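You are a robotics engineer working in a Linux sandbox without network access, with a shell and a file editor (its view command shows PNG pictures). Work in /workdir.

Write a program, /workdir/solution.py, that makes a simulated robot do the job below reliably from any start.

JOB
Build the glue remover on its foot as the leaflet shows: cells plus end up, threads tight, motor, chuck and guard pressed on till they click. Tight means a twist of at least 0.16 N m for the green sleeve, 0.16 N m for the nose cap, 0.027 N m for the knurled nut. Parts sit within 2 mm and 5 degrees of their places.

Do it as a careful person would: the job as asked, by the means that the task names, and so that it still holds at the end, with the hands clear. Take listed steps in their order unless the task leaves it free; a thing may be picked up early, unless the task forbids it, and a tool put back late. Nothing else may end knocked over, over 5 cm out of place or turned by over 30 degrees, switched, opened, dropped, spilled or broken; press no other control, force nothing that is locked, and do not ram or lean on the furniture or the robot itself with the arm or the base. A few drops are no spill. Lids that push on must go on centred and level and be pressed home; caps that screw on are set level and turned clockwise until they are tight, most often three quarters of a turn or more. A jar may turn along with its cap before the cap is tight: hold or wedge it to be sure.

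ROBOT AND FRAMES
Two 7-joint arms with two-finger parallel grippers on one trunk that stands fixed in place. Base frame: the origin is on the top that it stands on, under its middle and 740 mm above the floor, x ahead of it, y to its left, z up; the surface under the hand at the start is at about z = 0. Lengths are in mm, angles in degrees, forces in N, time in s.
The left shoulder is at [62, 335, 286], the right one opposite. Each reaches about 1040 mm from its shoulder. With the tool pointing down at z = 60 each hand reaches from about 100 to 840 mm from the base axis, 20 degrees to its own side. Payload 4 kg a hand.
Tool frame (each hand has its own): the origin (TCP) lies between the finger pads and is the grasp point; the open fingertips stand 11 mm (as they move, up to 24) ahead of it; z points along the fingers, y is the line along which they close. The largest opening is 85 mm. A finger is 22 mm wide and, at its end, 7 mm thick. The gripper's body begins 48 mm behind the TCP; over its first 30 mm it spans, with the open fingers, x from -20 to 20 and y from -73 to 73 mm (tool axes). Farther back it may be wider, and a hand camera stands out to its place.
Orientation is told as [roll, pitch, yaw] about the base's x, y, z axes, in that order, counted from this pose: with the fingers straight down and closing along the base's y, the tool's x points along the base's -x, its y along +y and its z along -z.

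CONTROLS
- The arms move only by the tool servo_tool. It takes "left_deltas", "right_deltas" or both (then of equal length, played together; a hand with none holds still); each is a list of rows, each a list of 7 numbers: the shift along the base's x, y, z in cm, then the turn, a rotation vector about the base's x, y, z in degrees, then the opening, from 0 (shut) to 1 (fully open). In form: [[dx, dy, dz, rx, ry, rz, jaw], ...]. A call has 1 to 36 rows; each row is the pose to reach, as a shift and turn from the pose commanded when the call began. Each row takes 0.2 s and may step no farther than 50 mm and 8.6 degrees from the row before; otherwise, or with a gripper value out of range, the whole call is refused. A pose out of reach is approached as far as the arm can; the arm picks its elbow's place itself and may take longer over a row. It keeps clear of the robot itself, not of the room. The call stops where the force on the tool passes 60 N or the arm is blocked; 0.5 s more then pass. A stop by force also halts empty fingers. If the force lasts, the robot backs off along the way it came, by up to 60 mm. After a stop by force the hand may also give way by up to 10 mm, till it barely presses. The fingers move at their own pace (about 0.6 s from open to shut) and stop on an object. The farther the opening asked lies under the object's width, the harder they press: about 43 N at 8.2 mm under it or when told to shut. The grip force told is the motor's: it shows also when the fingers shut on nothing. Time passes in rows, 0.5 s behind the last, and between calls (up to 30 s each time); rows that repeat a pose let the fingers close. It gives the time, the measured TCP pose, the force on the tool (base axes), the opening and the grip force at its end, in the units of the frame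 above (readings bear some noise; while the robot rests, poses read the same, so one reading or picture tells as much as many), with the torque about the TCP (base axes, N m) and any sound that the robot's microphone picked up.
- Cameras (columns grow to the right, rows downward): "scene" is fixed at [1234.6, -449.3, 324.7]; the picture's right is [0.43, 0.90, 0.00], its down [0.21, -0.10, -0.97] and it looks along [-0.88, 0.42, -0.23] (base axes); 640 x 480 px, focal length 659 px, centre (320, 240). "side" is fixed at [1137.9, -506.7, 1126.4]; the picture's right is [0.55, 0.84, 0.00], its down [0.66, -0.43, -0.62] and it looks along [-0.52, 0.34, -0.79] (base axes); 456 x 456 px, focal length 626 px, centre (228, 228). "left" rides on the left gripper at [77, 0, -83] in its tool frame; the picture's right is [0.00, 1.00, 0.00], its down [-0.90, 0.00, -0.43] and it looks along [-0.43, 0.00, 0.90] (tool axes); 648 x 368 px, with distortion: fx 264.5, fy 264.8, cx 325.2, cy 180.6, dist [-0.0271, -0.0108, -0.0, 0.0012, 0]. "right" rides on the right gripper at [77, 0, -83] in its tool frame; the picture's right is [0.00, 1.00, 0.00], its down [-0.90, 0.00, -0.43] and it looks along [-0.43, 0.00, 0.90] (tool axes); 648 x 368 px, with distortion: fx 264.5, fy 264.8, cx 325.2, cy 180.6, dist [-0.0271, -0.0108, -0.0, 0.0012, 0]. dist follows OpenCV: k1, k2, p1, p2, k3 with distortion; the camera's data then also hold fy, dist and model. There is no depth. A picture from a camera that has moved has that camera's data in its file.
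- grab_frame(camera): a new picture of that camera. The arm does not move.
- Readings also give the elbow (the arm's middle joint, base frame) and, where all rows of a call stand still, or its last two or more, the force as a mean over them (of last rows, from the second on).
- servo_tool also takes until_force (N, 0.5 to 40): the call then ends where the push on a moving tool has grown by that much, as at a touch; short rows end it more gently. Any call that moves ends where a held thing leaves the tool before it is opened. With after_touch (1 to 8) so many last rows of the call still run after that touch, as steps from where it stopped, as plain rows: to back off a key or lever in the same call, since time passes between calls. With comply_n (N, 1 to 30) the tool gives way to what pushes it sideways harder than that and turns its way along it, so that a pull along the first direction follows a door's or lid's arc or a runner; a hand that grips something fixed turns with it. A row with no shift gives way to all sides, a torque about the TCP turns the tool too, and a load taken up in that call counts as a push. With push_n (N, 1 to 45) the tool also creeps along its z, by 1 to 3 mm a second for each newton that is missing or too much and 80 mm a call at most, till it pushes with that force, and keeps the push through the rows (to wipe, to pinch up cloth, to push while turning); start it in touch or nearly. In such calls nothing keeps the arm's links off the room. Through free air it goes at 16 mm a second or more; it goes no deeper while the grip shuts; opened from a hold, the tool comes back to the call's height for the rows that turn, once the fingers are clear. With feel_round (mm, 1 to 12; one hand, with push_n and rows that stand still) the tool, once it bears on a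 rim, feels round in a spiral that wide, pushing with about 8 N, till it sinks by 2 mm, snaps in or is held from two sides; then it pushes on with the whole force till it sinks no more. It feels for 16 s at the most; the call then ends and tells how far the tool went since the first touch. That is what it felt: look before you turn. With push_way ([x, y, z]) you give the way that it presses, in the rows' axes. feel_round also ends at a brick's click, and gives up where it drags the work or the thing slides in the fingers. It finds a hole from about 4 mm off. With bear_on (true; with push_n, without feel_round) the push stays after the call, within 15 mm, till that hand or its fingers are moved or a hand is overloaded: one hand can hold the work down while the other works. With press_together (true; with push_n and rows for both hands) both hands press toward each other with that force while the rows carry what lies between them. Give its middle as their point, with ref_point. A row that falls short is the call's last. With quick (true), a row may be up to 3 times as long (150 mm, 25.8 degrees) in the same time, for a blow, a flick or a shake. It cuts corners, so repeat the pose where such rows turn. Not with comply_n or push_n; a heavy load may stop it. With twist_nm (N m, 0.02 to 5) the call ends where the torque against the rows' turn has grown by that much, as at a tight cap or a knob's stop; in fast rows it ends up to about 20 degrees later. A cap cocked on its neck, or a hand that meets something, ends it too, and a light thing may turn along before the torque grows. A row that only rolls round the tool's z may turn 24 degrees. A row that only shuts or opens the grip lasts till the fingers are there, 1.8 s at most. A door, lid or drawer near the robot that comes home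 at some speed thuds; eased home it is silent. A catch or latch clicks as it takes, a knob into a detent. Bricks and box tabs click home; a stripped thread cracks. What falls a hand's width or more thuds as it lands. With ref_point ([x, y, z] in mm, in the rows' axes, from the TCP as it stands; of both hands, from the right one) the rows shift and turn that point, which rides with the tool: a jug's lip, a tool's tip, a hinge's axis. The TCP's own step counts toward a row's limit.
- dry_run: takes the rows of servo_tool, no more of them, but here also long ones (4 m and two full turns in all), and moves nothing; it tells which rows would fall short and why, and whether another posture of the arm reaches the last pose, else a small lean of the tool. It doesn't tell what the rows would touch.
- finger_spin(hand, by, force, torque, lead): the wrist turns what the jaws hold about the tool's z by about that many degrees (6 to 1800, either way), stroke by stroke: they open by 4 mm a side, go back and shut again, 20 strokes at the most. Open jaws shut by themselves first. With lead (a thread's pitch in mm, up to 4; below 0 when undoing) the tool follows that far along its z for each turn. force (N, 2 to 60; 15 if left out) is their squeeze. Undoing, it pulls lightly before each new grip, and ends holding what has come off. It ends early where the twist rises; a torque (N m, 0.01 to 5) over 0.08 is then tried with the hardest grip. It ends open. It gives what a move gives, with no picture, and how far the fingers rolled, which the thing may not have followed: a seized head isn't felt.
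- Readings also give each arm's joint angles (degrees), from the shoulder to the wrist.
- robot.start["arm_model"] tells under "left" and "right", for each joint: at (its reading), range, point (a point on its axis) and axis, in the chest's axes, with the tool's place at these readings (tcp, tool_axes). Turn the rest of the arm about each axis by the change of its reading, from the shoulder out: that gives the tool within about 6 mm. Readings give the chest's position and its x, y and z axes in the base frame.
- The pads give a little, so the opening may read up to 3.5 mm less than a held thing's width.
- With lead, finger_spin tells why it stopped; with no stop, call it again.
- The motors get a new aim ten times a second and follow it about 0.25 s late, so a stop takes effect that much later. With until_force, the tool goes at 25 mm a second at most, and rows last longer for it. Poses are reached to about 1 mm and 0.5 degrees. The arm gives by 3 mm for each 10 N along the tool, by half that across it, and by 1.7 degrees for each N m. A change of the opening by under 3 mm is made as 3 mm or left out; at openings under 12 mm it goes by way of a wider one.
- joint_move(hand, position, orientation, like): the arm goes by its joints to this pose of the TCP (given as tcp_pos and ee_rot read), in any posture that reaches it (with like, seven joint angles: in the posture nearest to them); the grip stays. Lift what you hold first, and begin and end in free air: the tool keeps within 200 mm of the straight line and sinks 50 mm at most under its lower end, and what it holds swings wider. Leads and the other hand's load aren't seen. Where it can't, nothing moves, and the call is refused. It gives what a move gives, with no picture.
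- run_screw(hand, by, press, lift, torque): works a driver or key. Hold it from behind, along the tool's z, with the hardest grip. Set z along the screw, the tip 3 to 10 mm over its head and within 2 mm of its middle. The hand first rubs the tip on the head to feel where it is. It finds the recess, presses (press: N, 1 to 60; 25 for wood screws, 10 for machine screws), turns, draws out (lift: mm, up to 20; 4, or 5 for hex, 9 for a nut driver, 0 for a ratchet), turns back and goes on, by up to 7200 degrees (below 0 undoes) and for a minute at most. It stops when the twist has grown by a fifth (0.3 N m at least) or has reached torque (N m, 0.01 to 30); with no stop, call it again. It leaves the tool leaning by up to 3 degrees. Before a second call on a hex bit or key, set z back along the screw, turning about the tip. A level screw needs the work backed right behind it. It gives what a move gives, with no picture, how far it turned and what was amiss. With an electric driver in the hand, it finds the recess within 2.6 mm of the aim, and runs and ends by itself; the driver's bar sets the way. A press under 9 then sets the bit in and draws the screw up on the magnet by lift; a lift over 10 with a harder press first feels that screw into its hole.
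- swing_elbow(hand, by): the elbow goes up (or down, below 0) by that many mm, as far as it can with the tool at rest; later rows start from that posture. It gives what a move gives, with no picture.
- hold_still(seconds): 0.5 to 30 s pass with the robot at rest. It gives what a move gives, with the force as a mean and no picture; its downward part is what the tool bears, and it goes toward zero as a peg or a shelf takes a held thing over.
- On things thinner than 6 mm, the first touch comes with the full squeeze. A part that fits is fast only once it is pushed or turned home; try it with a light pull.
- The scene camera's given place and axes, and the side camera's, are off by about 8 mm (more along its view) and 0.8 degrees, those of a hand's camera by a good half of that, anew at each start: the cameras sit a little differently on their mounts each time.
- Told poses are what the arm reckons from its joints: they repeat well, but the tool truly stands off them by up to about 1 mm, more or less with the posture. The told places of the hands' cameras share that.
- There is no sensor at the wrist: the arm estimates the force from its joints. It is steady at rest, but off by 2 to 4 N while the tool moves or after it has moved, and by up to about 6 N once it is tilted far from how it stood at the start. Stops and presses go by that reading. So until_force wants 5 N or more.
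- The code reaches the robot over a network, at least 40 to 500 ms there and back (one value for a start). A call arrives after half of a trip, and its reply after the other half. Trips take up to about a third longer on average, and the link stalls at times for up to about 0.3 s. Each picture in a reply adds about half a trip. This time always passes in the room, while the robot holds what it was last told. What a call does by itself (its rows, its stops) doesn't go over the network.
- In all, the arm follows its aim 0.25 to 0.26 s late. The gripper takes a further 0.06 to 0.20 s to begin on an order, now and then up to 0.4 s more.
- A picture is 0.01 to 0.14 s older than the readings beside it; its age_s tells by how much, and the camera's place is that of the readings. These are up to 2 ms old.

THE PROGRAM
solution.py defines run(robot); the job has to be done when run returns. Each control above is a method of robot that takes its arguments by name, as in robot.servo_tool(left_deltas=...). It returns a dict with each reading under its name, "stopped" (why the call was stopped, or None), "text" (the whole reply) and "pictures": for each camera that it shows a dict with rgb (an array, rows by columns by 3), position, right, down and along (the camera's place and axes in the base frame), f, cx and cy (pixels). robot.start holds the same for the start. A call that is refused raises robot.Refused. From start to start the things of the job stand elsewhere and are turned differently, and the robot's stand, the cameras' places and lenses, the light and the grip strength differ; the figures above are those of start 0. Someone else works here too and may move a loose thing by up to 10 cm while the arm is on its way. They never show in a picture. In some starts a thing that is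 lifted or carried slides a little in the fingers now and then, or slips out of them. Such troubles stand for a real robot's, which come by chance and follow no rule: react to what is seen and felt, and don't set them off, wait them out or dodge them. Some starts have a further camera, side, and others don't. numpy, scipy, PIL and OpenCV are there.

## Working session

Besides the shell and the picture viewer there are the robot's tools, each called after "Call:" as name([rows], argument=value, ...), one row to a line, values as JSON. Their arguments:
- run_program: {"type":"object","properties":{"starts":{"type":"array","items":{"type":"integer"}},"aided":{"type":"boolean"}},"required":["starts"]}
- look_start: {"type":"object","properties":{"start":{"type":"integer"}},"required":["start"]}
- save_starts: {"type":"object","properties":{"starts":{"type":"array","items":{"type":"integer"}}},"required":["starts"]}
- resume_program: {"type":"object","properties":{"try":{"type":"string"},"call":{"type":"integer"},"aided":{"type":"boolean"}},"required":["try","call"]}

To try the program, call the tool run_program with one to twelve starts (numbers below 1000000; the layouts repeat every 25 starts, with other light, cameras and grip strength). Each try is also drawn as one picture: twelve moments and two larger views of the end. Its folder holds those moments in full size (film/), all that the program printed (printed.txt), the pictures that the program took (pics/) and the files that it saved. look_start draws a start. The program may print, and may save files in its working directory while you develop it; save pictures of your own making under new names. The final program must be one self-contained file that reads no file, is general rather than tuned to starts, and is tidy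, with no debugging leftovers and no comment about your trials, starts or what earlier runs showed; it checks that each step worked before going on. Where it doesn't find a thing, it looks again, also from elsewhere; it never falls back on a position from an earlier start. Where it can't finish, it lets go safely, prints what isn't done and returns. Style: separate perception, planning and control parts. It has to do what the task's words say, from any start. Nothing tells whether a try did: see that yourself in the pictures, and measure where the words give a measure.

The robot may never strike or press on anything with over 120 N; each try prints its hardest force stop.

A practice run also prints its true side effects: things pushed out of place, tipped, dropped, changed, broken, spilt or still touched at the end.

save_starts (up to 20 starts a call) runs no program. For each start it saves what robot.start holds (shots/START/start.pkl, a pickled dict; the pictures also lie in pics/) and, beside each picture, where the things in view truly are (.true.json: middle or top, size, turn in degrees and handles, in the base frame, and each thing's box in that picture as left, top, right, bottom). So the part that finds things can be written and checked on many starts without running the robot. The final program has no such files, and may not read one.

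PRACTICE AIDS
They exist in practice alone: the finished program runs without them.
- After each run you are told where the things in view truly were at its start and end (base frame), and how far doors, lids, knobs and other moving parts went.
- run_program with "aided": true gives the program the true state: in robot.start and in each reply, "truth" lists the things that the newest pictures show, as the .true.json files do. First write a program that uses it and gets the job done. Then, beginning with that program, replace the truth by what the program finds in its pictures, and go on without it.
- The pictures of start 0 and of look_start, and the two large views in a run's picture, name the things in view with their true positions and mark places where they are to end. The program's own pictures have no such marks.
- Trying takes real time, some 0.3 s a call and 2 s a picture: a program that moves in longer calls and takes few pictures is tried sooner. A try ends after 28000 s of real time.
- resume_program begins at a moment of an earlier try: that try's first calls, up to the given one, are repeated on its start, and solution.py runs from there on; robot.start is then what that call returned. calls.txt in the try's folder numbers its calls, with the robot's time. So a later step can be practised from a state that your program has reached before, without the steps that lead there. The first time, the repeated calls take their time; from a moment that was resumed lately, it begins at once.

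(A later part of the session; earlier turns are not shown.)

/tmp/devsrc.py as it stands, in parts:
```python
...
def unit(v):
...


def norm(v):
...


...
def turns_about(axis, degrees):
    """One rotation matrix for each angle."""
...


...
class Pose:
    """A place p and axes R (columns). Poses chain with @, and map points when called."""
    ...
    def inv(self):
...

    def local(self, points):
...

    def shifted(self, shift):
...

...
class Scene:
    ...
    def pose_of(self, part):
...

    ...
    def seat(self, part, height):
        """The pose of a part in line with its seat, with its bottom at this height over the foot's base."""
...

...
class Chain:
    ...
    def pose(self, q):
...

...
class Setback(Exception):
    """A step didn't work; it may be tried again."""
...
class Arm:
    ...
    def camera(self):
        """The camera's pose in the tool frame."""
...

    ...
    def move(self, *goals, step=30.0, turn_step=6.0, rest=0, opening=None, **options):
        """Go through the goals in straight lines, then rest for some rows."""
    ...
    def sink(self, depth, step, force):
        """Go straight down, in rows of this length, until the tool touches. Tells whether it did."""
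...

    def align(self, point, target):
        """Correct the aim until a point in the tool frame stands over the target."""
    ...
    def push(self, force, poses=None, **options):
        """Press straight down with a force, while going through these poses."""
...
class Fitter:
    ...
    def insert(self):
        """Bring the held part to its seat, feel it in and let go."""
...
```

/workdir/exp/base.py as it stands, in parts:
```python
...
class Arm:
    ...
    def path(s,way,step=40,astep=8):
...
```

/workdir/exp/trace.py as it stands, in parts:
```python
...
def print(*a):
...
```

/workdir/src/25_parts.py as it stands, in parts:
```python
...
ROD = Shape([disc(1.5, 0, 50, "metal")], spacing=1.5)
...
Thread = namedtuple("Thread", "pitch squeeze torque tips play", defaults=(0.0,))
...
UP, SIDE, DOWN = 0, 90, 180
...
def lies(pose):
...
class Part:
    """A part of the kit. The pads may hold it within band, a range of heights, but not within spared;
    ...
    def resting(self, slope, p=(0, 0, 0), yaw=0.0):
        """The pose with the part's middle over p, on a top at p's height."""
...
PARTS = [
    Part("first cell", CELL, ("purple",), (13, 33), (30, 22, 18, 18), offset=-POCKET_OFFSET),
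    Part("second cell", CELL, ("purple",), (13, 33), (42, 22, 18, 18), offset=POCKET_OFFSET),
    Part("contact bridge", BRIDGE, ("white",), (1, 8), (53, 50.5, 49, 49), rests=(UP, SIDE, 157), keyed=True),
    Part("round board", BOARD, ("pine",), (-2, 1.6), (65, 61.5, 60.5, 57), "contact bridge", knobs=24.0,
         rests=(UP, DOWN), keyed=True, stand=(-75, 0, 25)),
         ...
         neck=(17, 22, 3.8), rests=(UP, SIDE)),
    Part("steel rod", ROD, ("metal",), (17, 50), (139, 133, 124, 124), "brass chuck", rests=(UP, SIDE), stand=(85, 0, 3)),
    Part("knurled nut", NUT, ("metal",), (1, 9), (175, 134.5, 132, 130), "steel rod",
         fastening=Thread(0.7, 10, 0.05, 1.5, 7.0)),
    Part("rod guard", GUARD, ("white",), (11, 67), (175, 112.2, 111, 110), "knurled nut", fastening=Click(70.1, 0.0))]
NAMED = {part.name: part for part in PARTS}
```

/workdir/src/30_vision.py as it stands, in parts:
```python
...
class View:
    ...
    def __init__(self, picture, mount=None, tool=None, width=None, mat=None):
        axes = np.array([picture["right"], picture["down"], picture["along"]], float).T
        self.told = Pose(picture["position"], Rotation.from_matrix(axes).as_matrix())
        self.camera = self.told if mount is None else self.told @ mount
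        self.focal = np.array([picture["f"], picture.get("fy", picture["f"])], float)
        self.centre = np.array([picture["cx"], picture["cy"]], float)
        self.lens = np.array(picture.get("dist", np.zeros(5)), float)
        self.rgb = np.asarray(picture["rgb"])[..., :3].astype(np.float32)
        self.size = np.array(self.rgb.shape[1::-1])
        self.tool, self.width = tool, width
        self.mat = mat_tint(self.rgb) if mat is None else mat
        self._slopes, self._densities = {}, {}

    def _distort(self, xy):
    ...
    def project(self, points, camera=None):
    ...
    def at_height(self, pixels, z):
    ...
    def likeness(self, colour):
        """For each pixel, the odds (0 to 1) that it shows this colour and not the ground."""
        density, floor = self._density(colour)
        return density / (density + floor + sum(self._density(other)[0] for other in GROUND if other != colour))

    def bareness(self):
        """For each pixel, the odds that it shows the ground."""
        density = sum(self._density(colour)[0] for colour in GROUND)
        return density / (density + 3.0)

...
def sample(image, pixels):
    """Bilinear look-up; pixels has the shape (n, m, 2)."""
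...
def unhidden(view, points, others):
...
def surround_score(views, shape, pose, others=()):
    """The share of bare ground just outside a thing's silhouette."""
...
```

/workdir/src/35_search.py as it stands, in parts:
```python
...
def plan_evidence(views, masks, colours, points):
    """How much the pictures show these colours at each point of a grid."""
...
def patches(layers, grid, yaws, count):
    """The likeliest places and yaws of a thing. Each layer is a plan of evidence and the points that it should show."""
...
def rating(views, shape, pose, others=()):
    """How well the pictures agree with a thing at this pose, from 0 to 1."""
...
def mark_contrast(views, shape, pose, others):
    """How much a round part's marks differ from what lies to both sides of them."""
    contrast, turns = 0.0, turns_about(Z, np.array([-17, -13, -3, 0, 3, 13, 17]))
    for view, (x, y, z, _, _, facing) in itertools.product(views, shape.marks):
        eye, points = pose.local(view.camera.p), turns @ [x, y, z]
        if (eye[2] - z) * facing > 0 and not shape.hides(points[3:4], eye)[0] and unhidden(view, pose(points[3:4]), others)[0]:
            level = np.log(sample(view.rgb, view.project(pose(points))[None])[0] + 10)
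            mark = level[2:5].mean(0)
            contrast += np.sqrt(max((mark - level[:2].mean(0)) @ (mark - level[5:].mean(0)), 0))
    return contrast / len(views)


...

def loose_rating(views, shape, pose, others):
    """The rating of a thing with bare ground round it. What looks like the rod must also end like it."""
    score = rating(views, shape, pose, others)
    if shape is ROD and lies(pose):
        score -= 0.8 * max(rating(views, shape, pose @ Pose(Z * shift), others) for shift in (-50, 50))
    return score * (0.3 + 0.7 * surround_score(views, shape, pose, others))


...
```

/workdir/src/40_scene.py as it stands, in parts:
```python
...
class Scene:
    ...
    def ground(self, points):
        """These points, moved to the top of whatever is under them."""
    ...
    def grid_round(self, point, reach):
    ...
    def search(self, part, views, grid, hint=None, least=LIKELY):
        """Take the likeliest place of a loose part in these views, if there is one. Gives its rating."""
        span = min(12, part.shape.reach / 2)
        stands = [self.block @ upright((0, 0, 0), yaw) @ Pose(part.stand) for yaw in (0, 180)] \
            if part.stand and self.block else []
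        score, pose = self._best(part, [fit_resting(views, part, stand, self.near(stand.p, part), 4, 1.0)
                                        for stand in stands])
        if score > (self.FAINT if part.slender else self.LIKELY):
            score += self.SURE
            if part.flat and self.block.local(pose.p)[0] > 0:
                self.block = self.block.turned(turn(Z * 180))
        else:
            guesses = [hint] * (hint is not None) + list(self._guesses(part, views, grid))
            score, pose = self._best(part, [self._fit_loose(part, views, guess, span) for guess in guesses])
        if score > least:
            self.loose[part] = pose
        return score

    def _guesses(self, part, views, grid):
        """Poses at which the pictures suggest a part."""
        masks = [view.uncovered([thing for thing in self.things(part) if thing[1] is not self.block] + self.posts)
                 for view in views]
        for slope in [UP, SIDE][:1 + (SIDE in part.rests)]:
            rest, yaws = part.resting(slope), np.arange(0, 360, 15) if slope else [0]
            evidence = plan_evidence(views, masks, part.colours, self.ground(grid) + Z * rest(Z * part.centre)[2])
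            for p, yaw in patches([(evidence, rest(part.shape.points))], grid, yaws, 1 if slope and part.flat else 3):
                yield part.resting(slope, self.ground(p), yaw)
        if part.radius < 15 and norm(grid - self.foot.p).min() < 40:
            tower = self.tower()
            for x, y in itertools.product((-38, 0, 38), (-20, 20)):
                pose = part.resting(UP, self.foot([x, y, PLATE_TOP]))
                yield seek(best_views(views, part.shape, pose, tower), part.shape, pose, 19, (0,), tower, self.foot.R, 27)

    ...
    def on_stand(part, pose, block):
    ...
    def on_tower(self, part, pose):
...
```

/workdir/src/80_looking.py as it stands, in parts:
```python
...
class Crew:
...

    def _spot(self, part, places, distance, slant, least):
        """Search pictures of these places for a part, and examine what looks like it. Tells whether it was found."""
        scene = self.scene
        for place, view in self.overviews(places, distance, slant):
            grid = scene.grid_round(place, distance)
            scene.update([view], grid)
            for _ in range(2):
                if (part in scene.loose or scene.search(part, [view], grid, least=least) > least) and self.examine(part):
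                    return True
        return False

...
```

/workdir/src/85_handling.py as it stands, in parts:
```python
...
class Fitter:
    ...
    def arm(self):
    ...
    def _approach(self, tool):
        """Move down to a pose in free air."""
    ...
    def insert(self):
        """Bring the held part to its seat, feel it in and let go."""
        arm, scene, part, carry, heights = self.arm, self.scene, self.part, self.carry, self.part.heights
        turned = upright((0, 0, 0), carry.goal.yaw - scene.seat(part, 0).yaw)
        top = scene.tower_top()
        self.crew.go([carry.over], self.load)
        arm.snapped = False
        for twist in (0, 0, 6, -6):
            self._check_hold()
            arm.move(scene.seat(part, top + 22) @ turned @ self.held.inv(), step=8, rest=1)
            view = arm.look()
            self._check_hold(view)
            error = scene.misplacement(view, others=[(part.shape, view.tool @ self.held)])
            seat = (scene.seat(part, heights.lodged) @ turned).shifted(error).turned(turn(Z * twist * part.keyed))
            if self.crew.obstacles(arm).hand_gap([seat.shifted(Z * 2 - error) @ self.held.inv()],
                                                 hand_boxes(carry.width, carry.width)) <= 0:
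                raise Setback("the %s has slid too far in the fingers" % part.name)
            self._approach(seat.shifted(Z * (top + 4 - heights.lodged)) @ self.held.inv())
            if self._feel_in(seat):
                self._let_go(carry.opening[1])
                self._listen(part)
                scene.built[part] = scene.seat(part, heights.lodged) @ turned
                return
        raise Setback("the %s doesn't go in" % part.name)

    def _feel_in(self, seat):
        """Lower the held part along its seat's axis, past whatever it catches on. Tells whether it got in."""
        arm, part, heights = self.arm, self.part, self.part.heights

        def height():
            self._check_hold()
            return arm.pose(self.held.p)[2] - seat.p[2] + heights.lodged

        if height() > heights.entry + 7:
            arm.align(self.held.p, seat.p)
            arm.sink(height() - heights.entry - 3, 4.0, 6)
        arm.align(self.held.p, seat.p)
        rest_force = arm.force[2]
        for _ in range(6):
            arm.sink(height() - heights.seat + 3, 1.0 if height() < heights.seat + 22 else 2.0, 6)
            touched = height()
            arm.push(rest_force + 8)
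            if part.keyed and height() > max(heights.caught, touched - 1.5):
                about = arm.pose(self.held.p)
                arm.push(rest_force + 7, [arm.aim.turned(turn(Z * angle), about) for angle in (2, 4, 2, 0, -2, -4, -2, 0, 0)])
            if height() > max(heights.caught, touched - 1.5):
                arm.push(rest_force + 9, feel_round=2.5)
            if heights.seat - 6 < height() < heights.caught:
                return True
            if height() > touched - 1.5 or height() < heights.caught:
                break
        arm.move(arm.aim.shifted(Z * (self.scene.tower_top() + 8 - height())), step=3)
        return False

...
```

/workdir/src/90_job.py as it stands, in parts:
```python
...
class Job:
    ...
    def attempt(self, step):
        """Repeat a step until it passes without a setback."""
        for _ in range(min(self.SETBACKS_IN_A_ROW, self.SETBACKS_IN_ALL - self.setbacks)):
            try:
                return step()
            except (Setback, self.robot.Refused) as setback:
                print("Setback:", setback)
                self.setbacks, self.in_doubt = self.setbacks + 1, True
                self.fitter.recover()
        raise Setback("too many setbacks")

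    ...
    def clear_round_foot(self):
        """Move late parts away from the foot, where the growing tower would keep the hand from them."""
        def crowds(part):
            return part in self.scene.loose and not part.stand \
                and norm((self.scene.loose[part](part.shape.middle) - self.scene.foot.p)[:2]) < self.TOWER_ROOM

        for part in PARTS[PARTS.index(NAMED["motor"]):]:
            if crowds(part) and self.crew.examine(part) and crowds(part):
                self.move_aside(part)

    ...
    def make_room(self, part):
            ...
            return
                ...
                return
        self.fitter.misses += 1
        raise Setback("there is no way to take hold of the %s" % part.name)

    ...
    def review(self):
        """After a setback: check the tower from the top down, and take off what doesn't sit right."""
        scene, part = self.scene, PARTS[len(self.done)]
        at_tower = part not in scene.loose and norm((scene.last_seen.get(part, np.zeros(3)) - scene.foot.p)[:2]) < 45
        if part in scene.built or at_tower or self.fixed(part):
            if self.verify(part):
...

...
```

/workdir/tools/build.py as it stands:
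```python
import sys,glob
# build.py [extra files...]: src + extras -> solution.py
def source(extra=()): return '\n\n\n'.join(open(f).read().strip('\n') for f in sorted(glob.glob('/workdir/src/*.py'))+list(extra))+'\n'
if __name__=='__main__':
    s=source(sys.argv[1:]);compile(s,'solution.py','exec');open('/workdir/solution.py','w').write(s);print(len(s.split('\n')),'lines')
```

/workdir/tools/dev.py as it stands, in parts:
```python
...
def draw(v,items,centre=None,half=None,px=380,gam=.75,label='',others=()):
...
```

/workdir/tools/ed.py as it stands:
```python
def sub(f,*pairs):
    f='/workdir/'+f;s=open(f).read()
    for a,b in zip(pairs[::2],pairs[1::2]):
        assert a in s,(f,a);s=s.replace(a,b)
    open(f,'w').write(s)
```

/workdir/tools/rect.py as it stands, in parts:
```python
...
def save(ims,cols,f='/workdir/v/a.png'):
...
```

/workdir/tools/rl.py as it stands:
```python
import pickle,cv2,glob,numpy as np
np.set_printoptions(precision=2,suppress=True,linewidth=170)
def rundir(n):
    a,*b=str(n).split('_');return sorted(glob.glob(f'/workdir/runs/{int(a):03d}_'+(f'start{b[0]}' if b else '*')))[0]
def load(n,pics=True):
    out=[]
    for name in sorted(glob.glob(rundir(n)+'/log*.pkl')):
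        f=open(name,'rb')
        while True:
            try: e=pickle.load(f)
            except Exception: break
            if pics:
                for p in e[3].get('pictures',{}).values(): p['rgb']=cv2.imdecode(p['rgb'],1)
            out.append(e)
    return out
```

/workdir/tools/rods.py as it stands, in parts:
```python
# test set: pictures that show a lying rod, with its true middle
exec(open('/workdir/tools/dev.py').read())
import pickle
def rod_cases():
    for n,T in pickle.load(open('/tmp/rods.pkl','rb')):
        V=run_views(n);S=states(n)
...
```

```bash
cd /workdir; cat > /tmp/e1.py <<'EOF'
import sys;sys.path.insert(0,'/workdir/tools')
from ed import sub
sub('src/25_parts.py','Thread(0.7, 10, 0.05, 1.5, 7.0)','Thread(0.7, 10, 0.05, 1.5, 8.0)',
'''Part("steel rod", ROD, ("metal",), (17, 50), (139, 133, 124, 124)''','''Part("steel rod", ROD, ("streak",), (17, 50), (139, 129, 124, 124)''')
sub('src/30_vision.py',
'''        self._slopes, self._densities = {}, {}
''','''        self.level = np.log(self.rgb + 10)
        self._slopes, self._densities, self._streaks = {}, {}, None
''',
'''        """For each pixel, the odds (0 to 1) that it shows this colour and not the ground."""
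        density, floor''','''        """For each pixel, the odds (0 to 1) that it shows this colour, or a thin streak, and not the ground."""
        if colour == "streak":
            if self._streaks is None:
                pixels = np.dstack(np.meshgrid(*map(np.arange, self.size)))
                self._streaks = np.max([self.streak(pixels, along) for along in turns_about(Z, np.arange(0, 180, 15))[:, :2, 0]], 0)
            return self._streaks
        density, floor''',
'''    def bareness(self):
''','''    def streak(self, pixels, along):
        """The odds that a thin line, unlike the even ground to both its sides, runs this way through these pixels."""
        pixels, along, across = (np.float32(a) for a in (pixels, along, along @ [[0, 1], [-1, 0]]))
        middle, left, right = (sum(sample(self.level, pixels + (k * along + side * across)) for k in (-3, -1.5, 0, 1.5, 3)) / 5
                               for side in (0, -4.5, 4.5))
        depth = np.sqrt(((middle - left) * (middle - right)).sum(-1).clip(0)) - 0.6 * norm(left - right)
        return depth.clip(0) ** 2 / (depth ** 2 + 0.08 ** 2)

    def bareness(self):
''')
sub('src/35_search.py',
'''def loose_rating(views, shape, pose, others):
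    """The rating of a thing with bare ground round it. What looks like the rod must also end like it."""
    score = rating(views, shape, pose, others)
    if shape is ROD and lies(pose):
        score -= 0.8 * max(rating(views, shape, pose @ Pose(Z * shift), others) for shift in (-50, 50))
    return score * (0.3 + 0.7 * surround_score(views, shape, pose, others))
''','''def streak_score(views, pose, low, high, others):
    """How much the pictures show a thin line along a pose's axis, between two heights."""
    points, score = pose(np.outer(np.arange(low, high + 1, 2), Z)), 0.0
    for view in views:
        pixels = view.project(points)
        along = unit(pixels[-1] - pixels[0])
        odds = view.streak(pixels[:, None] + np.outer([-1, 0, 1], along @ [[0, 1], [-1, 0]]), along).max(1)
        score += (odds * unhidden(view, points, others)).mean() / len(views)
    return score


def loose_rating(views, shape, pose, others):
    """The rating of a thing with bare ground round it. A lying rod shows as a streak that ends where it does."""
    score, bare = rating(views, shape, pose, others), surround_score(views, shape, pose, others)
    if shape is ROD and lies(pose):
        own, *beyond = (streak_score(views, pose, *span, others) for span in ((2, 48), (-23, -7), (57, 73)))
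        score = np.sqrt(score) * (own - 0.7 * max(beyond))
    return score * (0.3 + 0.7 * bare)
''',
'''            level = np.log(sample(view.rgb, view.project(pose(points))[None])[0] + 10)
''','''            level = sample(view.level, view.project(pose(points))[None])[0]
''')
sub('src/40_scene.py',
'''        for slope in [UP, SIDE][:1 + (SIDE in part.rests)]:
            rest, yaws = part.resting(slope), np.arange(0, 360, 15) if slope else [0]
            evidence = plan_evidence(views, masks, part.colours, self.ground(grid) + Z * rest(Z * part.centre)[2])
            for p, yaw in patches([(evidence, rest(part.shape.points))], grid, yaws, 1 if slope and part.flat else 3):
                yield part.resting(slope, self.ground(p), yaw)
        if part.radius < 15 and norm(grid - self.foot.p).min() < 40:
''','''        for slope in [UP, SIDE][part.slender:1 + (SIDE in part.rests)]:
            rest, yaws = part.resting(slope), range(0, 180, 5) if part.slender else range(0, 360, 15) if slope else [0]
            evidence = plan_evidence(views, masks, part.colours, self.ground(grid) + Z * rest(Z * part.centre)[2])
            count = 5 if part.slender else 1 if slope and part.flat else 3
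            for p, yaw in patches([(evidence, rest(part.shape.points))], grid, yaws, count):
                yield part.resting(slope, self.ground(p), yaw)
        if part.radius < 15 and not part.slender and norm(grid - self.foot.p).min() < 40:
''',
'''        span = min(12, part.shape.reach / 2)
''','''        span = min(6 if part.slender else 12, part.shape.reach / 2)
''',
'''        return (norm((centre - self.foot.p)[:2]) > 23 or centre[2] > 33) \\
''','''        held_up = lies(pose) or not part.slender or self.on_stand(part, pose, self.block) or self.on_tower(part, pose)
        return held_up and (norm((centre - self.foot.p)[:2]) > 23 or centre[2] > 33) \\
''')
EOF
python3 /tmp/e1.py; python3 tools/names.py; sed -i 's#/tmp/rods.pkl#/workdir/tools/rods.pkl#' tools/rods.py
cat > tools/rodtest.py <<'EOF'
exec(open('/workdir/tools/rods.py').read())
rod=NAMED['steel rod'];R=[]
for n,k,sc,v,c in rod_cases():
    t=time.process_time();s=sc.search(rod,[v],sc.grid_round(v.at_height(v.centre,0),300),least=0)
    e=norm((sc.loose[rod](ROD.middle)-c)[:2]) if rod in sc.loose else 999
    R.append((s,e,time.process_time()-t))
    if e>10 or s<.25: print(n,k,'score %.2f err %.0f dist %.0f'%(s,e,norm(v.camera.p-c)),np.round(sc.foot.local(c)))
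R=np.array(R);T=R[:,1]<10;print(T.sum(),len(T),np.percentile(R[T,0],[1,5,25,50,95]),'time',R[:,2].mean())
EOF
export OMP_NUM_THREADS=1; time python3 tools/rodtest.py
```

```text
undefined RESUMES run 2872
undefined experiment lambda 2882
040_27 753 score 0.02 err 33 dist 165 [123.  58.   1.]
040_27 793 score 0.00 err 999 dist 165 [123.  58.   1.]
041_27 741 score 0.01 err 30 dist 165 [123.  59.   1.]
041_27 839 score 0.01 err 253 dist 174 [142.  86.   1.]
041_27 863 score 0.26 err 16 dist 166 [142.  85.   1.]
042_27 780 score 0.60 err 14 dist 165 [171. -34.  17.]
044_30 718 score 0.16 err 3 dist 164 [352.  40.   1.]
044_30 742 score 0.25 err 25 dist 164 [353.  39.   1.]
044_30 767 score 0.42 err 10 dist 166 [174.  28.  17.]
049_31 860 score 0.42 err 12 dist 382 [186. 176.   1.]
049_31 1290 score 0.15 err 2 dist 354 [-82. 103.   1.]
054_34 668 score 0.24 err 4 dist 321 [-40.  81.   1.]
054_40 690 score 0.42 err 55 dist 165 [144. -59.  17.]
128 138 [0.18 0.39 0.57 0.63 0.76] time 1.470387054615942
real	3m2.547s
user	3m22.206s
sys	0m13.385s
```

```bash
cd /workdir; cat > /tmp/a2.py <<'EOF'
exec(open('/workdir/tools/rods.py').read())
rod=NAMED['steel rod'];ims=[]
want={('040_27',753),('040_27',793),('041_27',741),('041_27',839),('041_27',863),('042_27',780),('044_30',718),('044_30',742),('044_30',767),('049_31',860),('054_40',690),('054_34',668)}
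for n,k,sc,v,c in rod_cases():
    if (n,k) not in want: continue
    s=sc.search(rod,[v],sc.grid_round(v.at_height(v.centre,0),300),least=0)
    ims.append(draw(v,[(ROD,sc.loose[rod])] if rod in sc.loose else [],c,75,px=300,label='%s %d %.2f'%(n,k,s)))
save(ims,4)
EOF
export OMP_NUM_THREADS=1; python3 /tmp/a2.py
```

```text
(no output)
```

View /workdir/v/a.png

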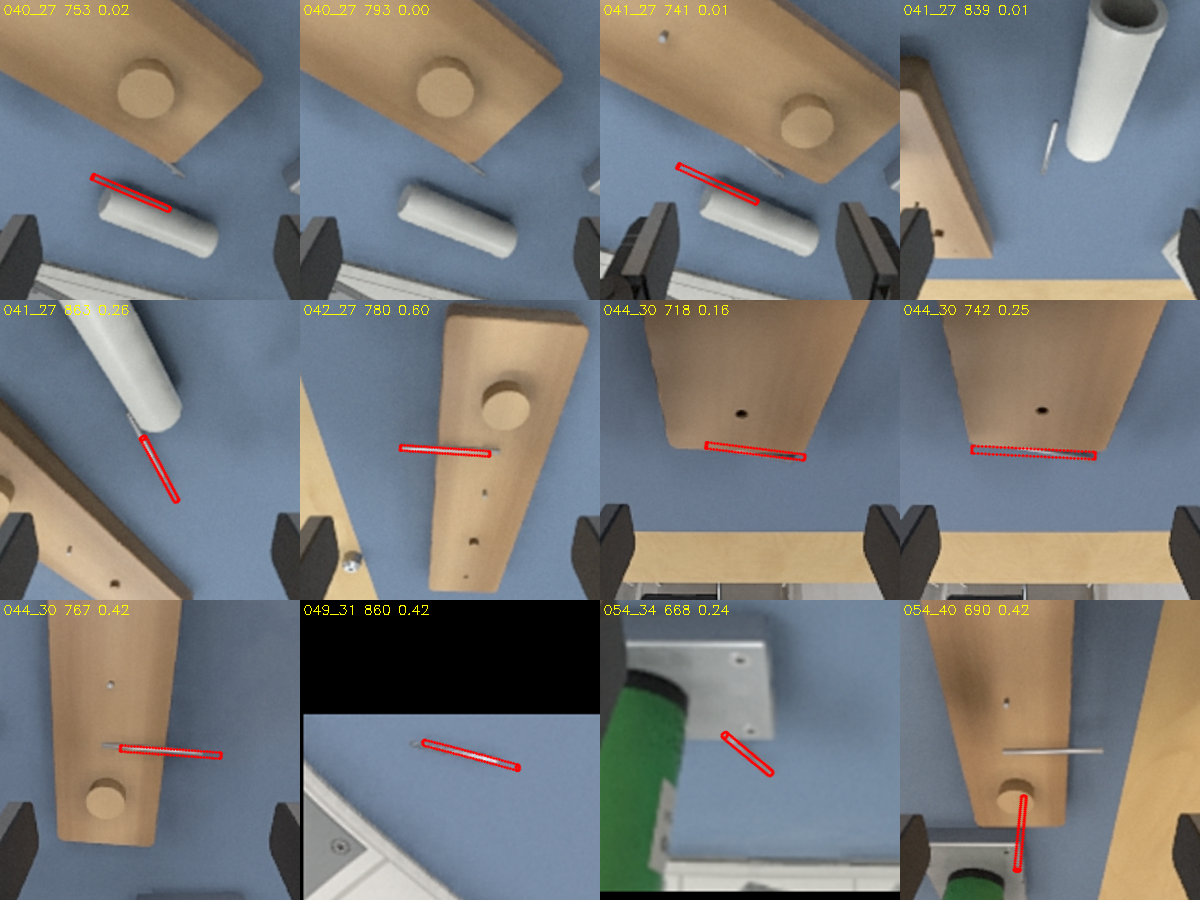

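```bash
cd /workdir; cat > /tmp/e2.py <<'EOF'
import sys;sys.path.insert(0,'/workdir/tools')
from ed import sub
sub('src/25_parts.py','(139, 129, 124, 124)','(139, 133, 124, 124)')
sub('src/85_handling.py',
'''            self._approach(seat.shifted(Z * (top + 4 - heights.lodged)) @ self.held.inv())
''','''            self._approach(seat.shifted(Z * (top + (18 if part.slender else 4) - heights.lodged)) @ self.held.inv())
''',
'''        if height() > heights.entry + 7:
            arm.align(self.held.p, seat.p)
            arm.sink(height() - heights.entry - 3, 4.0, 6)
        arm.align''','''        def astray():
            return norm((arm.pose(self.held.p) - seat.p)[:2]) > 5.5

        if height() > heights.entry + 7:
            arm.align(self.held.p, seat.p)
            if arm.sink(height() - heights.entry - 3, 1.5 if part.slender else 4.0, 6) and part.slender:
                # The camera can't tell how far a rod has slid out of the fingers, but the early touch does.
                self.held = self.held @ Pose(Z * (heights.entry - 1 - height()))
                arm.move(arm.aim.shifted(Z * 4), step=2, rest=1)
        arm.align''',
'''            if height() > max(heights.caught, touched - 1.5):
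                arm.push(rest_force + 9, feel_round=2.5)
            if heights.seat - 6 < height() < heights.caught:
                return True
            if height() > touched - 1.5 or height() < heights.caught:
                break
''','''            if height() > max(heights.caught, touched - 1.5) and not astray():
                arm.push(rest_force + 9, feel_round=2.5)
            if heights.seat - 6 < height() < heights.caught and not astray():
                return True
            if height() > touched - 1.5 or height() < heights.caught or astray():
                break
''')
sub('src/80_looking.py',
'''    def _spot(self, part''','''    def trace_strays(self, parts):
        """Look where those of these parts were last that have dropped out of sight, so that the hands keep off them."""
        for part in parts:
            if self.scene.pose_of(part) is None and part in self.scene.last_seen:
                self._spot(part, [self.scene.last_seen[part]], 300, 0, self.scene.LIKELY)

    def _spot(self, part''')
sub('src/90_job.py',
'''        for _ in range(min(self.SETBACKS_IN_A_ROW, self.SETBACKS_IN_ALL - self.setbacks)):
            try:''','''        allowed = min(self.setbacks + self.SETBACKS_IN_A_ROW, self.SETBACKS_IN_ALL)
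        while self.setbacks < allowed:
            try:''',
'''                self.setbacks, self.in_doubt = self.setbacks + 1, True
''','''                self.setbacks, self.in_doubt = self.setbacks + (3 if isinstance(setback, Lost) else 1), True
''',
'''        for part in PARTS[PARTS.index(NAMED["motor"]):]:
''','''        self.crew.trace_strays(PARTS)
        for part in PARTS[PARTS.index(NAMED["motor"]):]:
''',
'''        self.fitter.misses += 1
        raise Setback("there is no way''','''        self.fitter.missed(part)
        raise Setback("there is no way''',
'''        scene, part = self.scene, PARTS[len(self.done)]
        at_tower''','''        scene, part = self.scene, PARTS[len(self.done)]
        self.crew.trace_strays(PARTS[len(self.done) + 1:])
        at_tower''')
EOF
sed -i 's/self.fitter.missed(part)/self.fitter.misses += 1\n        if self.fitter.misses % 3 == 0 and part in self.scene.loose:\n            self.scene.rule_out(part, self.scene.loose[part])/' /tmp/e2.py; python3 /tmp/e2.py; python3 tools/names.py; sed -n 78,98p src/90_job.py; cat tools/b.sh; cat tools/t.sh
```

```text
undefined RESUMES run 2872
undefined experiment lambda 2882
            self.fitter.set_down(carry.goal, carry.over, carry.opening[1])
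        return carry is not None

    def place(self, part):
        """Bring a part to its seat, by way of handier spots if need be."""
        for detours in range(6):
            self.find(part)
            carry, to_seat = plan_toward_seat(self.scene, part, self.crew.workers(part), self.fitter.leeway,
                                              detours == 0 and not part.stand)
            if carry is None:
                self.make_room(part)
                continue
            self.fitter.take(part, carry)
            if to_seat:
                return self.fitter.insert()
            self.fitter.set_down(carry.goal, carry.over, carry.opening[1])
        raise Setback("the %s can't be brought to its seat" % part.name)

    def make_room(self, part):
        """Move the parts block or the nearest loose neighbour away from a part."""
        plan = self.scene.block and plan_block_slide(self.scene, part, self.crew.workers(part), self.fitter.slid)
#!/bin/sh
# dev build; with args RUN PARTINDEX [UNTIL] [NTH]: embeds the state saved there and prints the call to resume from
cd /workdir
if [ -n "$1" ]; then python3 - "$@" <<'PY'
import sys,pickle;sys.path.insert(0,'tools')
from rl import rundir
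d=rundir(sys.argv[1]);f=open(d+'/states.pkl','rb');S=[]
while True:
    try:S.append(pickle.load(f))
    except EOFError:break
n,k,s=[e for e in S if e[1]==int(sys.argv[2])][int(sys.argv[4]) if len(sys.argv)>4 else 0]
open('/tmp/resume.py','w').write('RESUME=%r\n'%((n,s,int(sys.argv[3]) if len(sys.argv)>3 else 12),));print(d,'call',n)
PY
python3 tools/build.py /tmp/resume.py exp/log.py exp/trace.py $EXP
else python3 tools/build.py exp/log.py exp/trace.py $EXP; fi
#!/bin/sh
# t.sh RUN_START FROM TO [all]: compact trace
f=$(ls -d /workdir/runs/$(printf %03d ${1%_*})_start${1#*_})/trace.txt
awk -v a=${2:-0} -v b=${3:-99999} '$1+0>=a && $1+0<=b' $f | { if [ -z "$4" ]; then grep -v -e '= joint_move.*None tcp' -e '= look' -e '> find' -e '> examine' -e '> inspect' -e '> place' -e '> build_next' -e '= misplacement'; else cat; fi; } | sed -E 's/stopped in row ([0-9]+) \([a-z]+ hand\): the force on the tool changed.*tool got/TOUCH\1/; s/ -> None//; s/, None//; s/ +/ /g; s/ax\[-?0.0, -?0.0, 1.0\]/up/g; s/, /,/g; s/(right|left),//; s/until_force/uf/; s/,push_way=\[3\]//; s/,arr\([0-9,]*\)//; s/(plan_toward_seat\([^)]*\)) -> .*, ?(True|False)\)/\1 \2/' | cut -c1-${W:-210}
```

```bash
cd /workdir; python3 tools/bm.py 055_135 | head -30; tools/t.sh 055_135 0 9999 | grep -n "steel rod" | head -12
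```

```text
055_135 [(27, 0), (60, 1), (97, 2), (132, 3), (161, 4), (193, 5), (258, 6), (278, 6), (350, 7), (403, 8), (496, 9), (549, 9), (624, 9), (629, 9), (635, 9), (641, 9), (651, 9), (656, 9), (665, 9), (671, 9), (677, 9), (686, 9), (692, 9), (698, 9), (704, 9)]ls: cannot access '/workdir/runs/045_start135': No such file or directory
awk: fatal: cannot open file `/trace.txt' for reading: No such file or directory
```

```bash
cd /workdir; tools/t.sh 55_135 496 549; python3 tools/bm.py 055_135:496
```

```text
 496 1387 = measure(brass chuck,[2],[114.0,116.5,119.0,121.5]) -> (0.59,(500.9,-33.9,114.1)/ax[-0.033,0.002,0.999]/y-0.1) 
 496 1387 < inspect -> True (0.7,0.6,113.8)/ax[-0.033,0.002,0.999]/y-0.0 
 496 1387 < sits -> True 
 496 1387 ===== steel rod
 502 1400 = search(steel rod,[2],(769.3,-74.3,3.3)/ax[0.003,0.015,1.0]/y0.1,0.33) -> 0.63 (770.0,-75.1,3.3)/ax[-0.003,0.001,1.0]/y-0.1 
 502 1400 = identify(steel rod,[2],(770.0,-75.1,3.3)/ax[-0.003,0.001,1.0]/y-0.1) -> (0.63,(770.0,-75.0,3.3)/ax[-0.004,0.001,1.0]/y-0.1,1.00) 
 502 1400 < examine -> True (770.0,-75.0,3.3)/ax[-0.004,0.001,1.0]/y-0.1 
 502 1400 = plan_toward_seat(steel rod,[2],0.60,False) True 
 502 1400 > take(steel rod,Carry(1.11 right w3.0 open[17.0,17.0] grasp(-5.0,0.0,57.4)/ax[0.309,-0.0,-0.951]/y-0.0 goal(500.2,-33.9,124.3)/up/y29.9 above[22,58,0,48,9,57,-27] over[35,22,0,98,2,41,-6]))
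 505 1411 = play([3],17.00) tcp(764.8,-75.5,121.1) F[-2.7,2.5,0.5] w17.6 
 506 1414 = play([8],uf=9) tcp(764.9,-75.0,82.3) F[-0.3,3.1,0.3] w17.6 
 508 1417 = play([8],uf=7) tcp(765.2,-74.6,60.7) F[-2.5,2.7,1.3] w17.6 
 509 1419 = play([3],0) tcp(764.9,-74.7,61.0) F[-2.7,2.0,1.4] w2.7 
 510 1419 = fit_gripped(steel rod,(770.0,-74.3,3.3)/ax[-0.004,-0.0,1.0]/y-0.1,[1]) -> (-14.5,-0.0,56.4)/ax[0.311,0.0,-0.951]/y0.0 
 511 1421 = play([4]) tcp(764.6,-74.7,69.3) F[-2.3,2.0,1.1] w3.9 
 512 1423 = play([5]) tcp(764.7,-74.8,121.0) F[-3.1,1.7,-0.3] w2.7 
 512 1423 < take held (-14.5,-0.0,56.4)/ax[0.311,0.0,-0.951]/y0.0 planned (-13.0,0.0,56.1)/ax[0.309,0.0,-0.951]/y-0.0 
 512 1423 > insert()
 514 1427 = play([2]) tcp(497.2,-36.0,218.7) F[-2.6,1.8,0.7] w2.7 
 515 1427 = fit_held(steel rod,(-14.5,-0.0,56.4)/ax[0.311,0.0,-0.951]/y0.0) -> (-14.5,-0.0,56.4)/ax[0.311,0.0,-0.951]/y0.0 
 516 1430 = play([4],uf=9) tcp(498.2,-35.6,204.3) F[-2.4,2.4,6.3] w2.7 
 516 1430 > _feel_in((500.9,-34.2,124.0)/up/y29.9)
 517 1431 = play([2]) tcp(498.3,-35.9,204.3) F[-2.1,2.8,7.0] w2.7 
 518 1432 = play([2]) tcp(497.2,-36.3,204.3) F[-2.1,3.0,7.9] w2.7 
 519 1434 = play([2],uf=6) tcp(498.1,-35.8,203.9) F[-3.0,2.9,13.2] w2.7 
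 520 1435 = play([2]) tcp(498.1,-35.8,203.9) F[-2.9,3.0,13.0] w2.7 
 521 1436 = play([2]) tcp(496.8,-35.8,204.1) F[-2.3,2.6,13.0] w2.7 
 522 1437 = play([2]) tcp(497.4,-36.5,204.0) F[-2.4,3.3,13.4] w2.7 
 523 1440 = play([25],uf=6) -> TOUCH6 tcp(498.2,-36.4,204.3) F[-2.6,2.5,3.5] w2.7 
 524 1442 = play([6],push_n=21.40) tcp(501.1,-34.5,203.1) F[-2.7,2.1,20.7] w2.7 
 525 1459 = play([6],push_n=22.40,feel_round=2.50) tcp(500.1,-35.0,202.6) F[0.3,3.0,8.3] w2.7 
 526 1460 = play([24],uf=6) -> TOUCH4 tcp(500.2,-34.2,202.9) F[-2.4,3.2,3.7] w2.7 
 527 1462 = play([6],push_n=21.40) tcp(503.4,-32.7,201.9) F[-1.8,2.6,20.0] w2.7 
 528 1480 = play([6],push_n=22.40,feel_round=2.50) tcp(503.8,-34.4,201.3) F[0.4,4.2,8.5] w2.7 
 529 1482 = play([23],uf=6) -> TOUCH7 tcp(504.8,-34.2,201.5) F[-1.1,3.0,1.2] w2.7 
 530 1484 = play([6],push_n=21.40) tcp(510.0,-30.4,198.1) F[1.7,5.1,18.2] w2.7 
 531 1486 = play([20],uf=6) -> TOUCH8 tcp(512.6,-28.7,195.2) F[-3.4,2.2,0.3] w2.7 
 532 1488 = play([6],push_n=21.40) tcp(517.6,-25.1,184.0) F[2.2,5.3,14.5] w2.7 
 532 1488 < _feel_in -> True 
 533 1491 = play([3],17.00) tcp(517.4,-25.2,182.9) F[-2.8,2.2,0.9] w16.8 thud 
 534 1492 = play([5]) tcp(512.5,-28.8,201.9) F[-2.8,1.7,1.0] w16.8 
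 534 1492 > sits(steel rod,124,3.00)
 535 1494 = play([3]) tcp(512.3,-28.6,237.1) F[-2.2,1.6,-0.6] w16.8 
 536 1496 = play([3],85.00) tcp(512.3,-28.6,236.6) F[-2.2,1.6,-0.5] w85.0 
 542 1509 = measure(steel rod,[2],[124.0,126.5,129.0,131.5,134.0]) -> (0.00,(499.5,-33.6,124.5)/ax[0.011,-0.018,1.0]/y-0.1) 
 545 1515 = measure(steel rod,[3],[124.0,126.5,129.0,131.5,134.0,136.5,139.0,141.5]) -> (0.01,(499.7,-33.8,126.6)/ax[-0.0,-0.013,1.0]/y-0.1) 
 549 1529 = measure(steel rod,[4],[124.0,126.5,129.0,131.5,134.0,136.5,139.0,141.5]) -> (0.02,(500.4,-34.4,143.0)/ax[0.001,-0.002,1.0]/y-0.1) 
 549 1529 < inspect -> False [4.0s]
 549 1529 < sits -> False [4.0s]
 549 1529 PRINT Setback: the steel rod doesn't sit right
 549 1529 > recover()
 549 1529 ===== steel rod
 549 1529 > review()
 549 1529 > verify(steel rod)
 549 1529 > sits(steel rod,124,3.00)
2935 lines
055_start135 call 496 part 9
```

Call:
resume_program(try="055_start135", call=496, aided=true)

```text
start 135: the program ran to its end; ended at 2017 s after 206 calls; force stops 0; side effects: none; picture: runs/056_start135/film.png
truly, at the start (base frame, mm): purple cell middle [338.0, -199.0, 18.0], turned -133.0 degrees; purple cell middle [270.0, 14.0, 18.0], turned -51.0 degrees; contact bridge middle [181.0, -6.0, 8.0], turned 38.0 degrees; round board middle [610.0, -75.0, 27.0], turned 0.0 degrees; motor cup middle [361.0, 16.0, 8.0], turned -105.0 degrees; steel rod middle [770.0, -74.0, 28.0], turned 0.0 degrees; silver motor middle [589.0, 50.0, 14.0], turned 106.0 degrees; green sleeve middle [424.0, 103.0, 23.0], turned -67.0 degrees; nose cap middle [668.0, 42.0, 10.0], turned 88.0 degrees; brass chuck middle [773.0, -12.0, 6.0], turned -83.0 degrees; knurled nut middle [500.0, -148.0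, 6.0], turned -47.0 degrees; rod guard middle [614.0, -208.0, 10.0], turned -151.0 degrees; leaflet middle [547.0, 292.0, 133.0], turned 0.0 degrees; parts block middle [685.0, -75.0, 13.0], turned 0.0 degrees
truly, at the end (base frame, mm): purple cell middle [509.0, -35.0, 36.0], turned -121.0 degrees; purple cell middle [490.0, -35.0, 36.0], turned -80.0 degrees; contact bridge middle [500.0, -35.0, 57.0], turned 1.0 degrees; round board middle [500.0, -34.0, 59.0], turned 2.0 degrees; motor cup middle [500.0, -35.0, 66.0], turned -176.0 degrees; silver motor middle [500.0, -35.0, 95.0], turned -61.0 degrees; green sleeve middle [500.0, -35.0, 61.0], turned -95.0 degrees; nose cap middle [500.0, -35.0, 104.0], turned 96.0 degrees; brass chuck middle [500.0, -35.0, 126.0], turned 118.0 degrees; knurled nut middle [500.0, -35.0, 136.0], turned -78.0 degrees; rod guard middle [500.0, -35.0, 145.0], turned -73.0 degrees
[638] Setback: the right arm was stopped on its way: stopped (right hand): the held thing left the tool; the commanded pose is now the measured one
[639] While putting a part away: the rod guard slipped out of the fingers
[702] The glue remover is built.
clock 2017 calls 702 cpu 33
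```

```bash
cd /workdir; tools/t.sh 56_135 510 600
```

```text
 510 1433 = play([4]) tcp(765.9,-77.2,69.5) F[-0.3,2.4,0.7] w2.7 
 511 1435 = play([5]) tcp(765.2,-77.2,121.2) F[-2.6,2.7,-0.4] w2.7 
 511 1435 < take held (-14.3,0.0,55.9)/ax[0.314,-0.0,-0.95]/y31.5 planned (-13.0,0.0,56.1)/ax[0.309,0.0,-0.951]/y31.3 
 511 1435 > insert()
 513 1439 = play([2]) tcp(497.1,-36.2,218.1) F[-2.0,0.1,1.6] w2.7 
 514 1439 = fit_held(steel rod,(-14.3,0.0,55.9)/ax[0.314,-0.0,-0.95]/y31.5) -> (-14.3,0.0,55.9)/ax[0.314,-0.0,-0.95]/y31.5 
 515 1442 = play([1],uf=9) tcp(497.2,-36.2,213.6) F[-0.8,3.0,1.2] w2.7 
 515 1442 > _feel_in((500.6,-33.9,124.0)/up/y-0.1)
 516 1443 = play([2]) tcp(497.3,-36.1,214.0) F[-0.8,2.9,1.2] w2.7 
 517 1444 = play([2]) tcp(497.6,-35.4,213.8) F[-1.5,1.1,0.6] w2.7 
 518 1447 = play([10],uf=6) -> TOUCH10 tcp(497.7,-35.2,204.7) F[-1.8,2.1,1.3] w2.7 
 519 1448 = play([3]) tcp(498.0,-35.4,208.0) F[-2.4,3.0,0.8] w2.7 
 520 1450 = play([2]) tcp(497.3,-35.9,207.9) F[-2.2,2.3,1.1] w2.7 
 521 1455 = play([21],uf=6) tcp(496.7,-36.2,190.3) F[-2.6,1.2,3.7] w2.7 
 522 1457 = play([6],push_n=9.10) tcp(497.3,-35.6,190.3) F[-3.9,0.7,8.5] w2.7 
 522 1457 < _feel_in -> True 
 523 1459 = play([3],17.00) tcp(497.1,-35.6,190.5) F[-1.2,1.6,0.5] w16.8 
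 524 1461 = play([5]) tcp(497.2,-35.7,215.2) F[-2.3,1.2,0.4] w16.8 
 524 1461 > sits(steel rod,124,3.00)
 525 1463 = play([3],85.00) tcp(497.1,-35.8,214.8) F[-2.4,1.3,0.5] w85.0 
 531 1476 = measure(steel rod,[2],[124.0,126.5,129.0,131.5,134.0]) -> (0.60,(500.0,-34.8,123.8)/ax[0.01,0.004,1.0]/y-0.1) 
 531 1476 < inspect -> True (-0.3,-0.3,123.4)/ax[0.01,0.004,1.0]/y-0.0 [1.8s]
 531 1476 < sits -> True [1.8s]
 531 1476 ===== knurled nut
 538 1494 = search(knurled nut,[2],(502.2,-149.7,0.3)/up/y-0.1,0.33) -> 0.47 (500.4,-147.4,0.3)/up/y-0.1 
 538 1494 = identify(knurled nut,[2],(500.4,-147.4,0.3)/up/y-0.1) -> (0.48,(500.5,-147.4,0.3)/up/y158.6,0.13) [2.2s]
 538 1494 < examine -> True (500.5,-147.4,0.3)/up/y158.6 [3.6s]
 538 1494 = plan_toward_seat(knurled nut,[2],0.60,True) True 
 538 1494 > take(knurled nut,Carry(1.97 right w14.1 open[28.1,28.1] grasp(0.0,0.0,25.7)/ax[0.0,0.0,-1.0]/y-120.0 goal(500.5,-34.6,132.3)/up/y149.9 above[22,38,0,98,0,45,16] over[34,34,0,75,0,71,-4]))
 540 1501 = play([3],28.10) tcp(500.4,-147.6,86.0) F[-0.8,1.6,0.1] w28.1 
 541 1504 = play([8],uf=9) tcp(500.6,-147.6,47.9) F[-0.7,2.2,1.4] w28.1 
 543 1507 = play([8],uf=7) tcp(500.7,-147.5,26.5) F[-2.6,1.6,0.3] w28.1 
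 544 1509 = play([3],0) tcp(500.6,-147.5,26.3) F[-1.8,1.2,-0.5] w14.4 
 545 1509 = fit_gripped(knurled nut,(500.9,-147.3,0.3)/up/y158.6,[2]) -> (-1.2,0.2,26.0)/ax[0.0,0.0,-1.0]/y-120.2 
 546 1511 = play([5]) tcp(501.0,-147.2,33.9) F[-1.6,1.0,-1.1] w14.4 
 547 1513 = play([5]) tcp(500.6,-147.5,86.6) F[-1.8,2.5,-0.4] w14.4 
 547 1513 < take held (-1.2,0.2,26.0)/ax[0.0,0.0,-1.0]/y-120.2 planned (0.0,0.0,25.7)/ax[0.0,0.0,-1.0]/y-120.0 
 547 1513 > insert()
 551 1522 = play([2]) tcp(501.4,-34.6,222.1) F[-1.5,1.0,-1.1] w13.7 
 552 1522 = fit_held(knurled nut,(-1.2,0.2,26.0)/ax[0.0,0.0,-1.0]/y-120.2) -> (-1.2,0.2,26.0)/ax[0.0,0.0,-1.0]/y-120.2 
 553 1524 = play([4],uf=9) tcp(501.7,-34.3,203.9) F[-2.8,1.8,0.6] w13.7 
 553 1524 > _feel_in((501.1,-34.8,131.9)/up/y149.9)
 554 1526 = play([2]) tcp(501.7,-34.3,204.1) F[-2.9,1.8,0.5] w13.7 
 555 1527 = play([2]) tcp(502.4,-33.4,203.9) F[-2.9,1.1,0.8] w13.7 
 556 1528 = play([2]) tcp(502.5,-33.4,204.0) F[-2.9,1.0,0.9] w13.7 
 557 1534 = play([26],uf=6) -> TOUCH24 tcp(502.3,-33.3,164.4) F[-2.3,1.2,1.2] w13.7 
 558 1536 = play([6],push_n=8.90) tcp(502.4,-33.6,164.1) F[-2.9,0.0,9.5] w13.7 
 559 1553 = play([6],push_n=9.90,feel_round=2.50) tcp(501.9,-34.8,164.0) F[-1.1,0.8,6.9] w13.7 
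 560 1557 = play([15]) tcp(501.4,-35.9,202.9) F[-2.2,1.7,-0.9] w13.7 
 560 1557 < _feel_in -> False 
 561 1558 = play([3]) tcp(500.7,-34.9,217.4) F[-2.5,1.4,-0.2] w13.7 
 562 1558 = fit_held(knurled nut,(-1.2,0.2,26.0)/ax[0.0,0.0,-1.0]/y-120.2) -> (-1.2,0.2,26.0)/ax[0.0,0.0,-1.0]/y-120.2 
 563 1561 = play([4],uf=9) tcp(500.5,-34.7,198.5) F[-1.3,2.5,-0.6] w13.7 
 563 1561 > _feel_in((500.8,-34.6,131.9)/up/y149.9)
 564 1562 = play([2]) tcp(501.2,-33.9,198.7) F[-1.1,1.2,-1.4] w13.7 
 565 1563 = play([2]) tcp(501.8,-34.7,198.5) F[-0.4,0.7,-1.3] w13.7 
 566 1565 = play([2]) tcp(501.9,-33.1,198.2) F[-1.3,0.6,-0.9] w13.7 
 567 1567 = play([23],uf=6) -> TOUCH7 tcp(502.1,-33.3,192.1) F[-1.3,1.6,0.9] w13.7 
 568 1569 = play([6],push_n=7.10) tcp(501.9,-33.3,191.9) F[-1.4,1.1,7.3] w13.7 
 569 1586 = play([6],push_n=8.10,feel_round=2.50) tcp(501.1,-32.6,191.6) F[-0.3,1.1,7.9] w13.7 
 570 1588 = play([6]) tcp(499.8,-33.4,202.9) F[-2.0,1.9,-0.6] w13.7 
 570 1588 < _feel_in -> False 
 571 1590 = play([3]) tcp(500.5,-34.6,216.7) F[-1.6,1.5,0.0] w13.7 
 572 1590 = fit_held(knurled nut,(-1.2,0.2,26.0)/ax[0.0,0.0,-1.0]/y-120.2) -> (-1.2,0.2,26.0)/ax[0.0,0.0,-1.0]/y-120.2 
 573 1592 = play([4],uf=9) tcp(501.0,-34.9,198.4) F[-1.6,2.0,0.2] w13.7 
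 573 1592 > _feel_in((500.9,-34.7,131.9)/up/y149.9)
 574 1594 = play([2]) tcp(501.5,-33.9,197.9) F[-1.7,1.7,0.4] w13.7 
 575 1595 = play([2]) tcp(501.5,-33.9,198.1) F[-1.7,1.6,0.5] w13.7 
 576 1596 = play([2]) tcp(502.4,-34.7,198.0) F[-1.6,1.0,0.3] w13.7 
 577 1601 = play([23],uf=6) -> TOUCH21 tcp(502.8,-33.7,164.2) F[-2.9,0.0,2.0] w13.7 
 578 1603 = play([6],push_n=8.30) tcp(503.1,-33.5,164.0) F[-4.3,-0.8,8.9] w13.7 
 579 1620 = play([6],push_n=9.30,feel_round=2.50) tcp(502.8,-34.9,164.2) F[-3.3,1.0,6.3] w13.7 
 580 1624 = play([15]) tcp(502.7,-36.0,202.6) F[-1.5,1.4,0.0] w13.7 
 580 1624 < _feel_in -> False 
 581 1626 = play([3]) tcp(500.6,-35.0,217.4) F[-0.4,1.3,-0.9] w13.7 
 582 1626 = fit_held(knurled nut,(-1.2,0.2,26.0)/ax[0.0,0.0,-1.0]/y-120.2) -> (-1.2,0.2,26.0)/ax[0.0,0.0,-1.0]/y-120.2 
 583 1629 = play([4],uf=9) tcp(501.1,-35.6,198.6) F[-0.9,1.1,2.0] w13.7 
 583 1629 > _feel_in((500.9,-34.7,131.9)/up/y149.9)
 584 1630 = play([2]) tcp(501.5,-33.3,198.9) F[-1.7,1.6,0.1] w13.7 
 585 1631 = play([2]) tcp(502.3,-34.2,198.7) F[-2.5,1.6,-0.8] w13.7 
 586 1632 = play([2]) tcp(502.3,-34.1,198.7) F[-2.5,1.7,-0.7] w13.7 
 587 1637 = play([23],uf=6) -> TOUCH20 tcp(502.1,-33.8,164.2) F[-2.3,1.3,1.0] w13.7 
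 588 1640 = play([6],push_n=7.30) tcp(502.5,-33.7,164.1) F[-3.2,1.0,7.8] w13.7 
 589 1644 = play([6],push_n=8.30,feel_round=2.50) -> stopped in row 6 (right hand): it sank and bears again,or is held from two sides; the commanded pose is now the measured one tcp(500.1,-32.8,158.4) F[-0.4,-0
 589 1644 < _feel_in -> True 
 590 1645 = play([3],28.10) tcp(500.1,-32.8,158.3) F[-0.6,0.3,0.4] w27.7 
 591 1647 = play([5]) tcp(499.6,-32.9,188.4) F[-1.2,1.5,-0.2] w27.7 
 591 1647 > sits(knurled nut,132,3.20)
 592 1649 = play([3]) tcp(500.1,-32.5,223.2) F[-1.8,0.9,-0.9] w27.7 
 593 1651 = play([3],85.00) tcp(499.8,-32.7,223.0) F[-1.9,0.9,-0.9] w85.0 
 599 1664 = measure(knurled nut,[2],[130.0,132.5,135.0]) -> (0.51,(499.9,-34.8,133.4)/ax[-0.007,0.032,0.999]/y-0.1) 
 599 1664 < inspect -> True (-0.4,-0.3,133.0)/ax[-0.007,0.032,0.999]/y0.0 [1.9s]
 599 1664 < sits -> True [1.9s]
 599 1664 > screw(knurled nut)
 599 1664 > _stand_over(knurled nut,1.50,14.10,26.10,90)
 599 1664 = plan_stand([12],70.91,[2],90) -> (7,[33.73,33.36,0.05,74.98,-0.03,71.65,-3.71]) 
```

```bash
cd /workdir; python3 tools/bm.py 055_135:549
```

```text
2935 lines
055_start135 call 549 part 9
```

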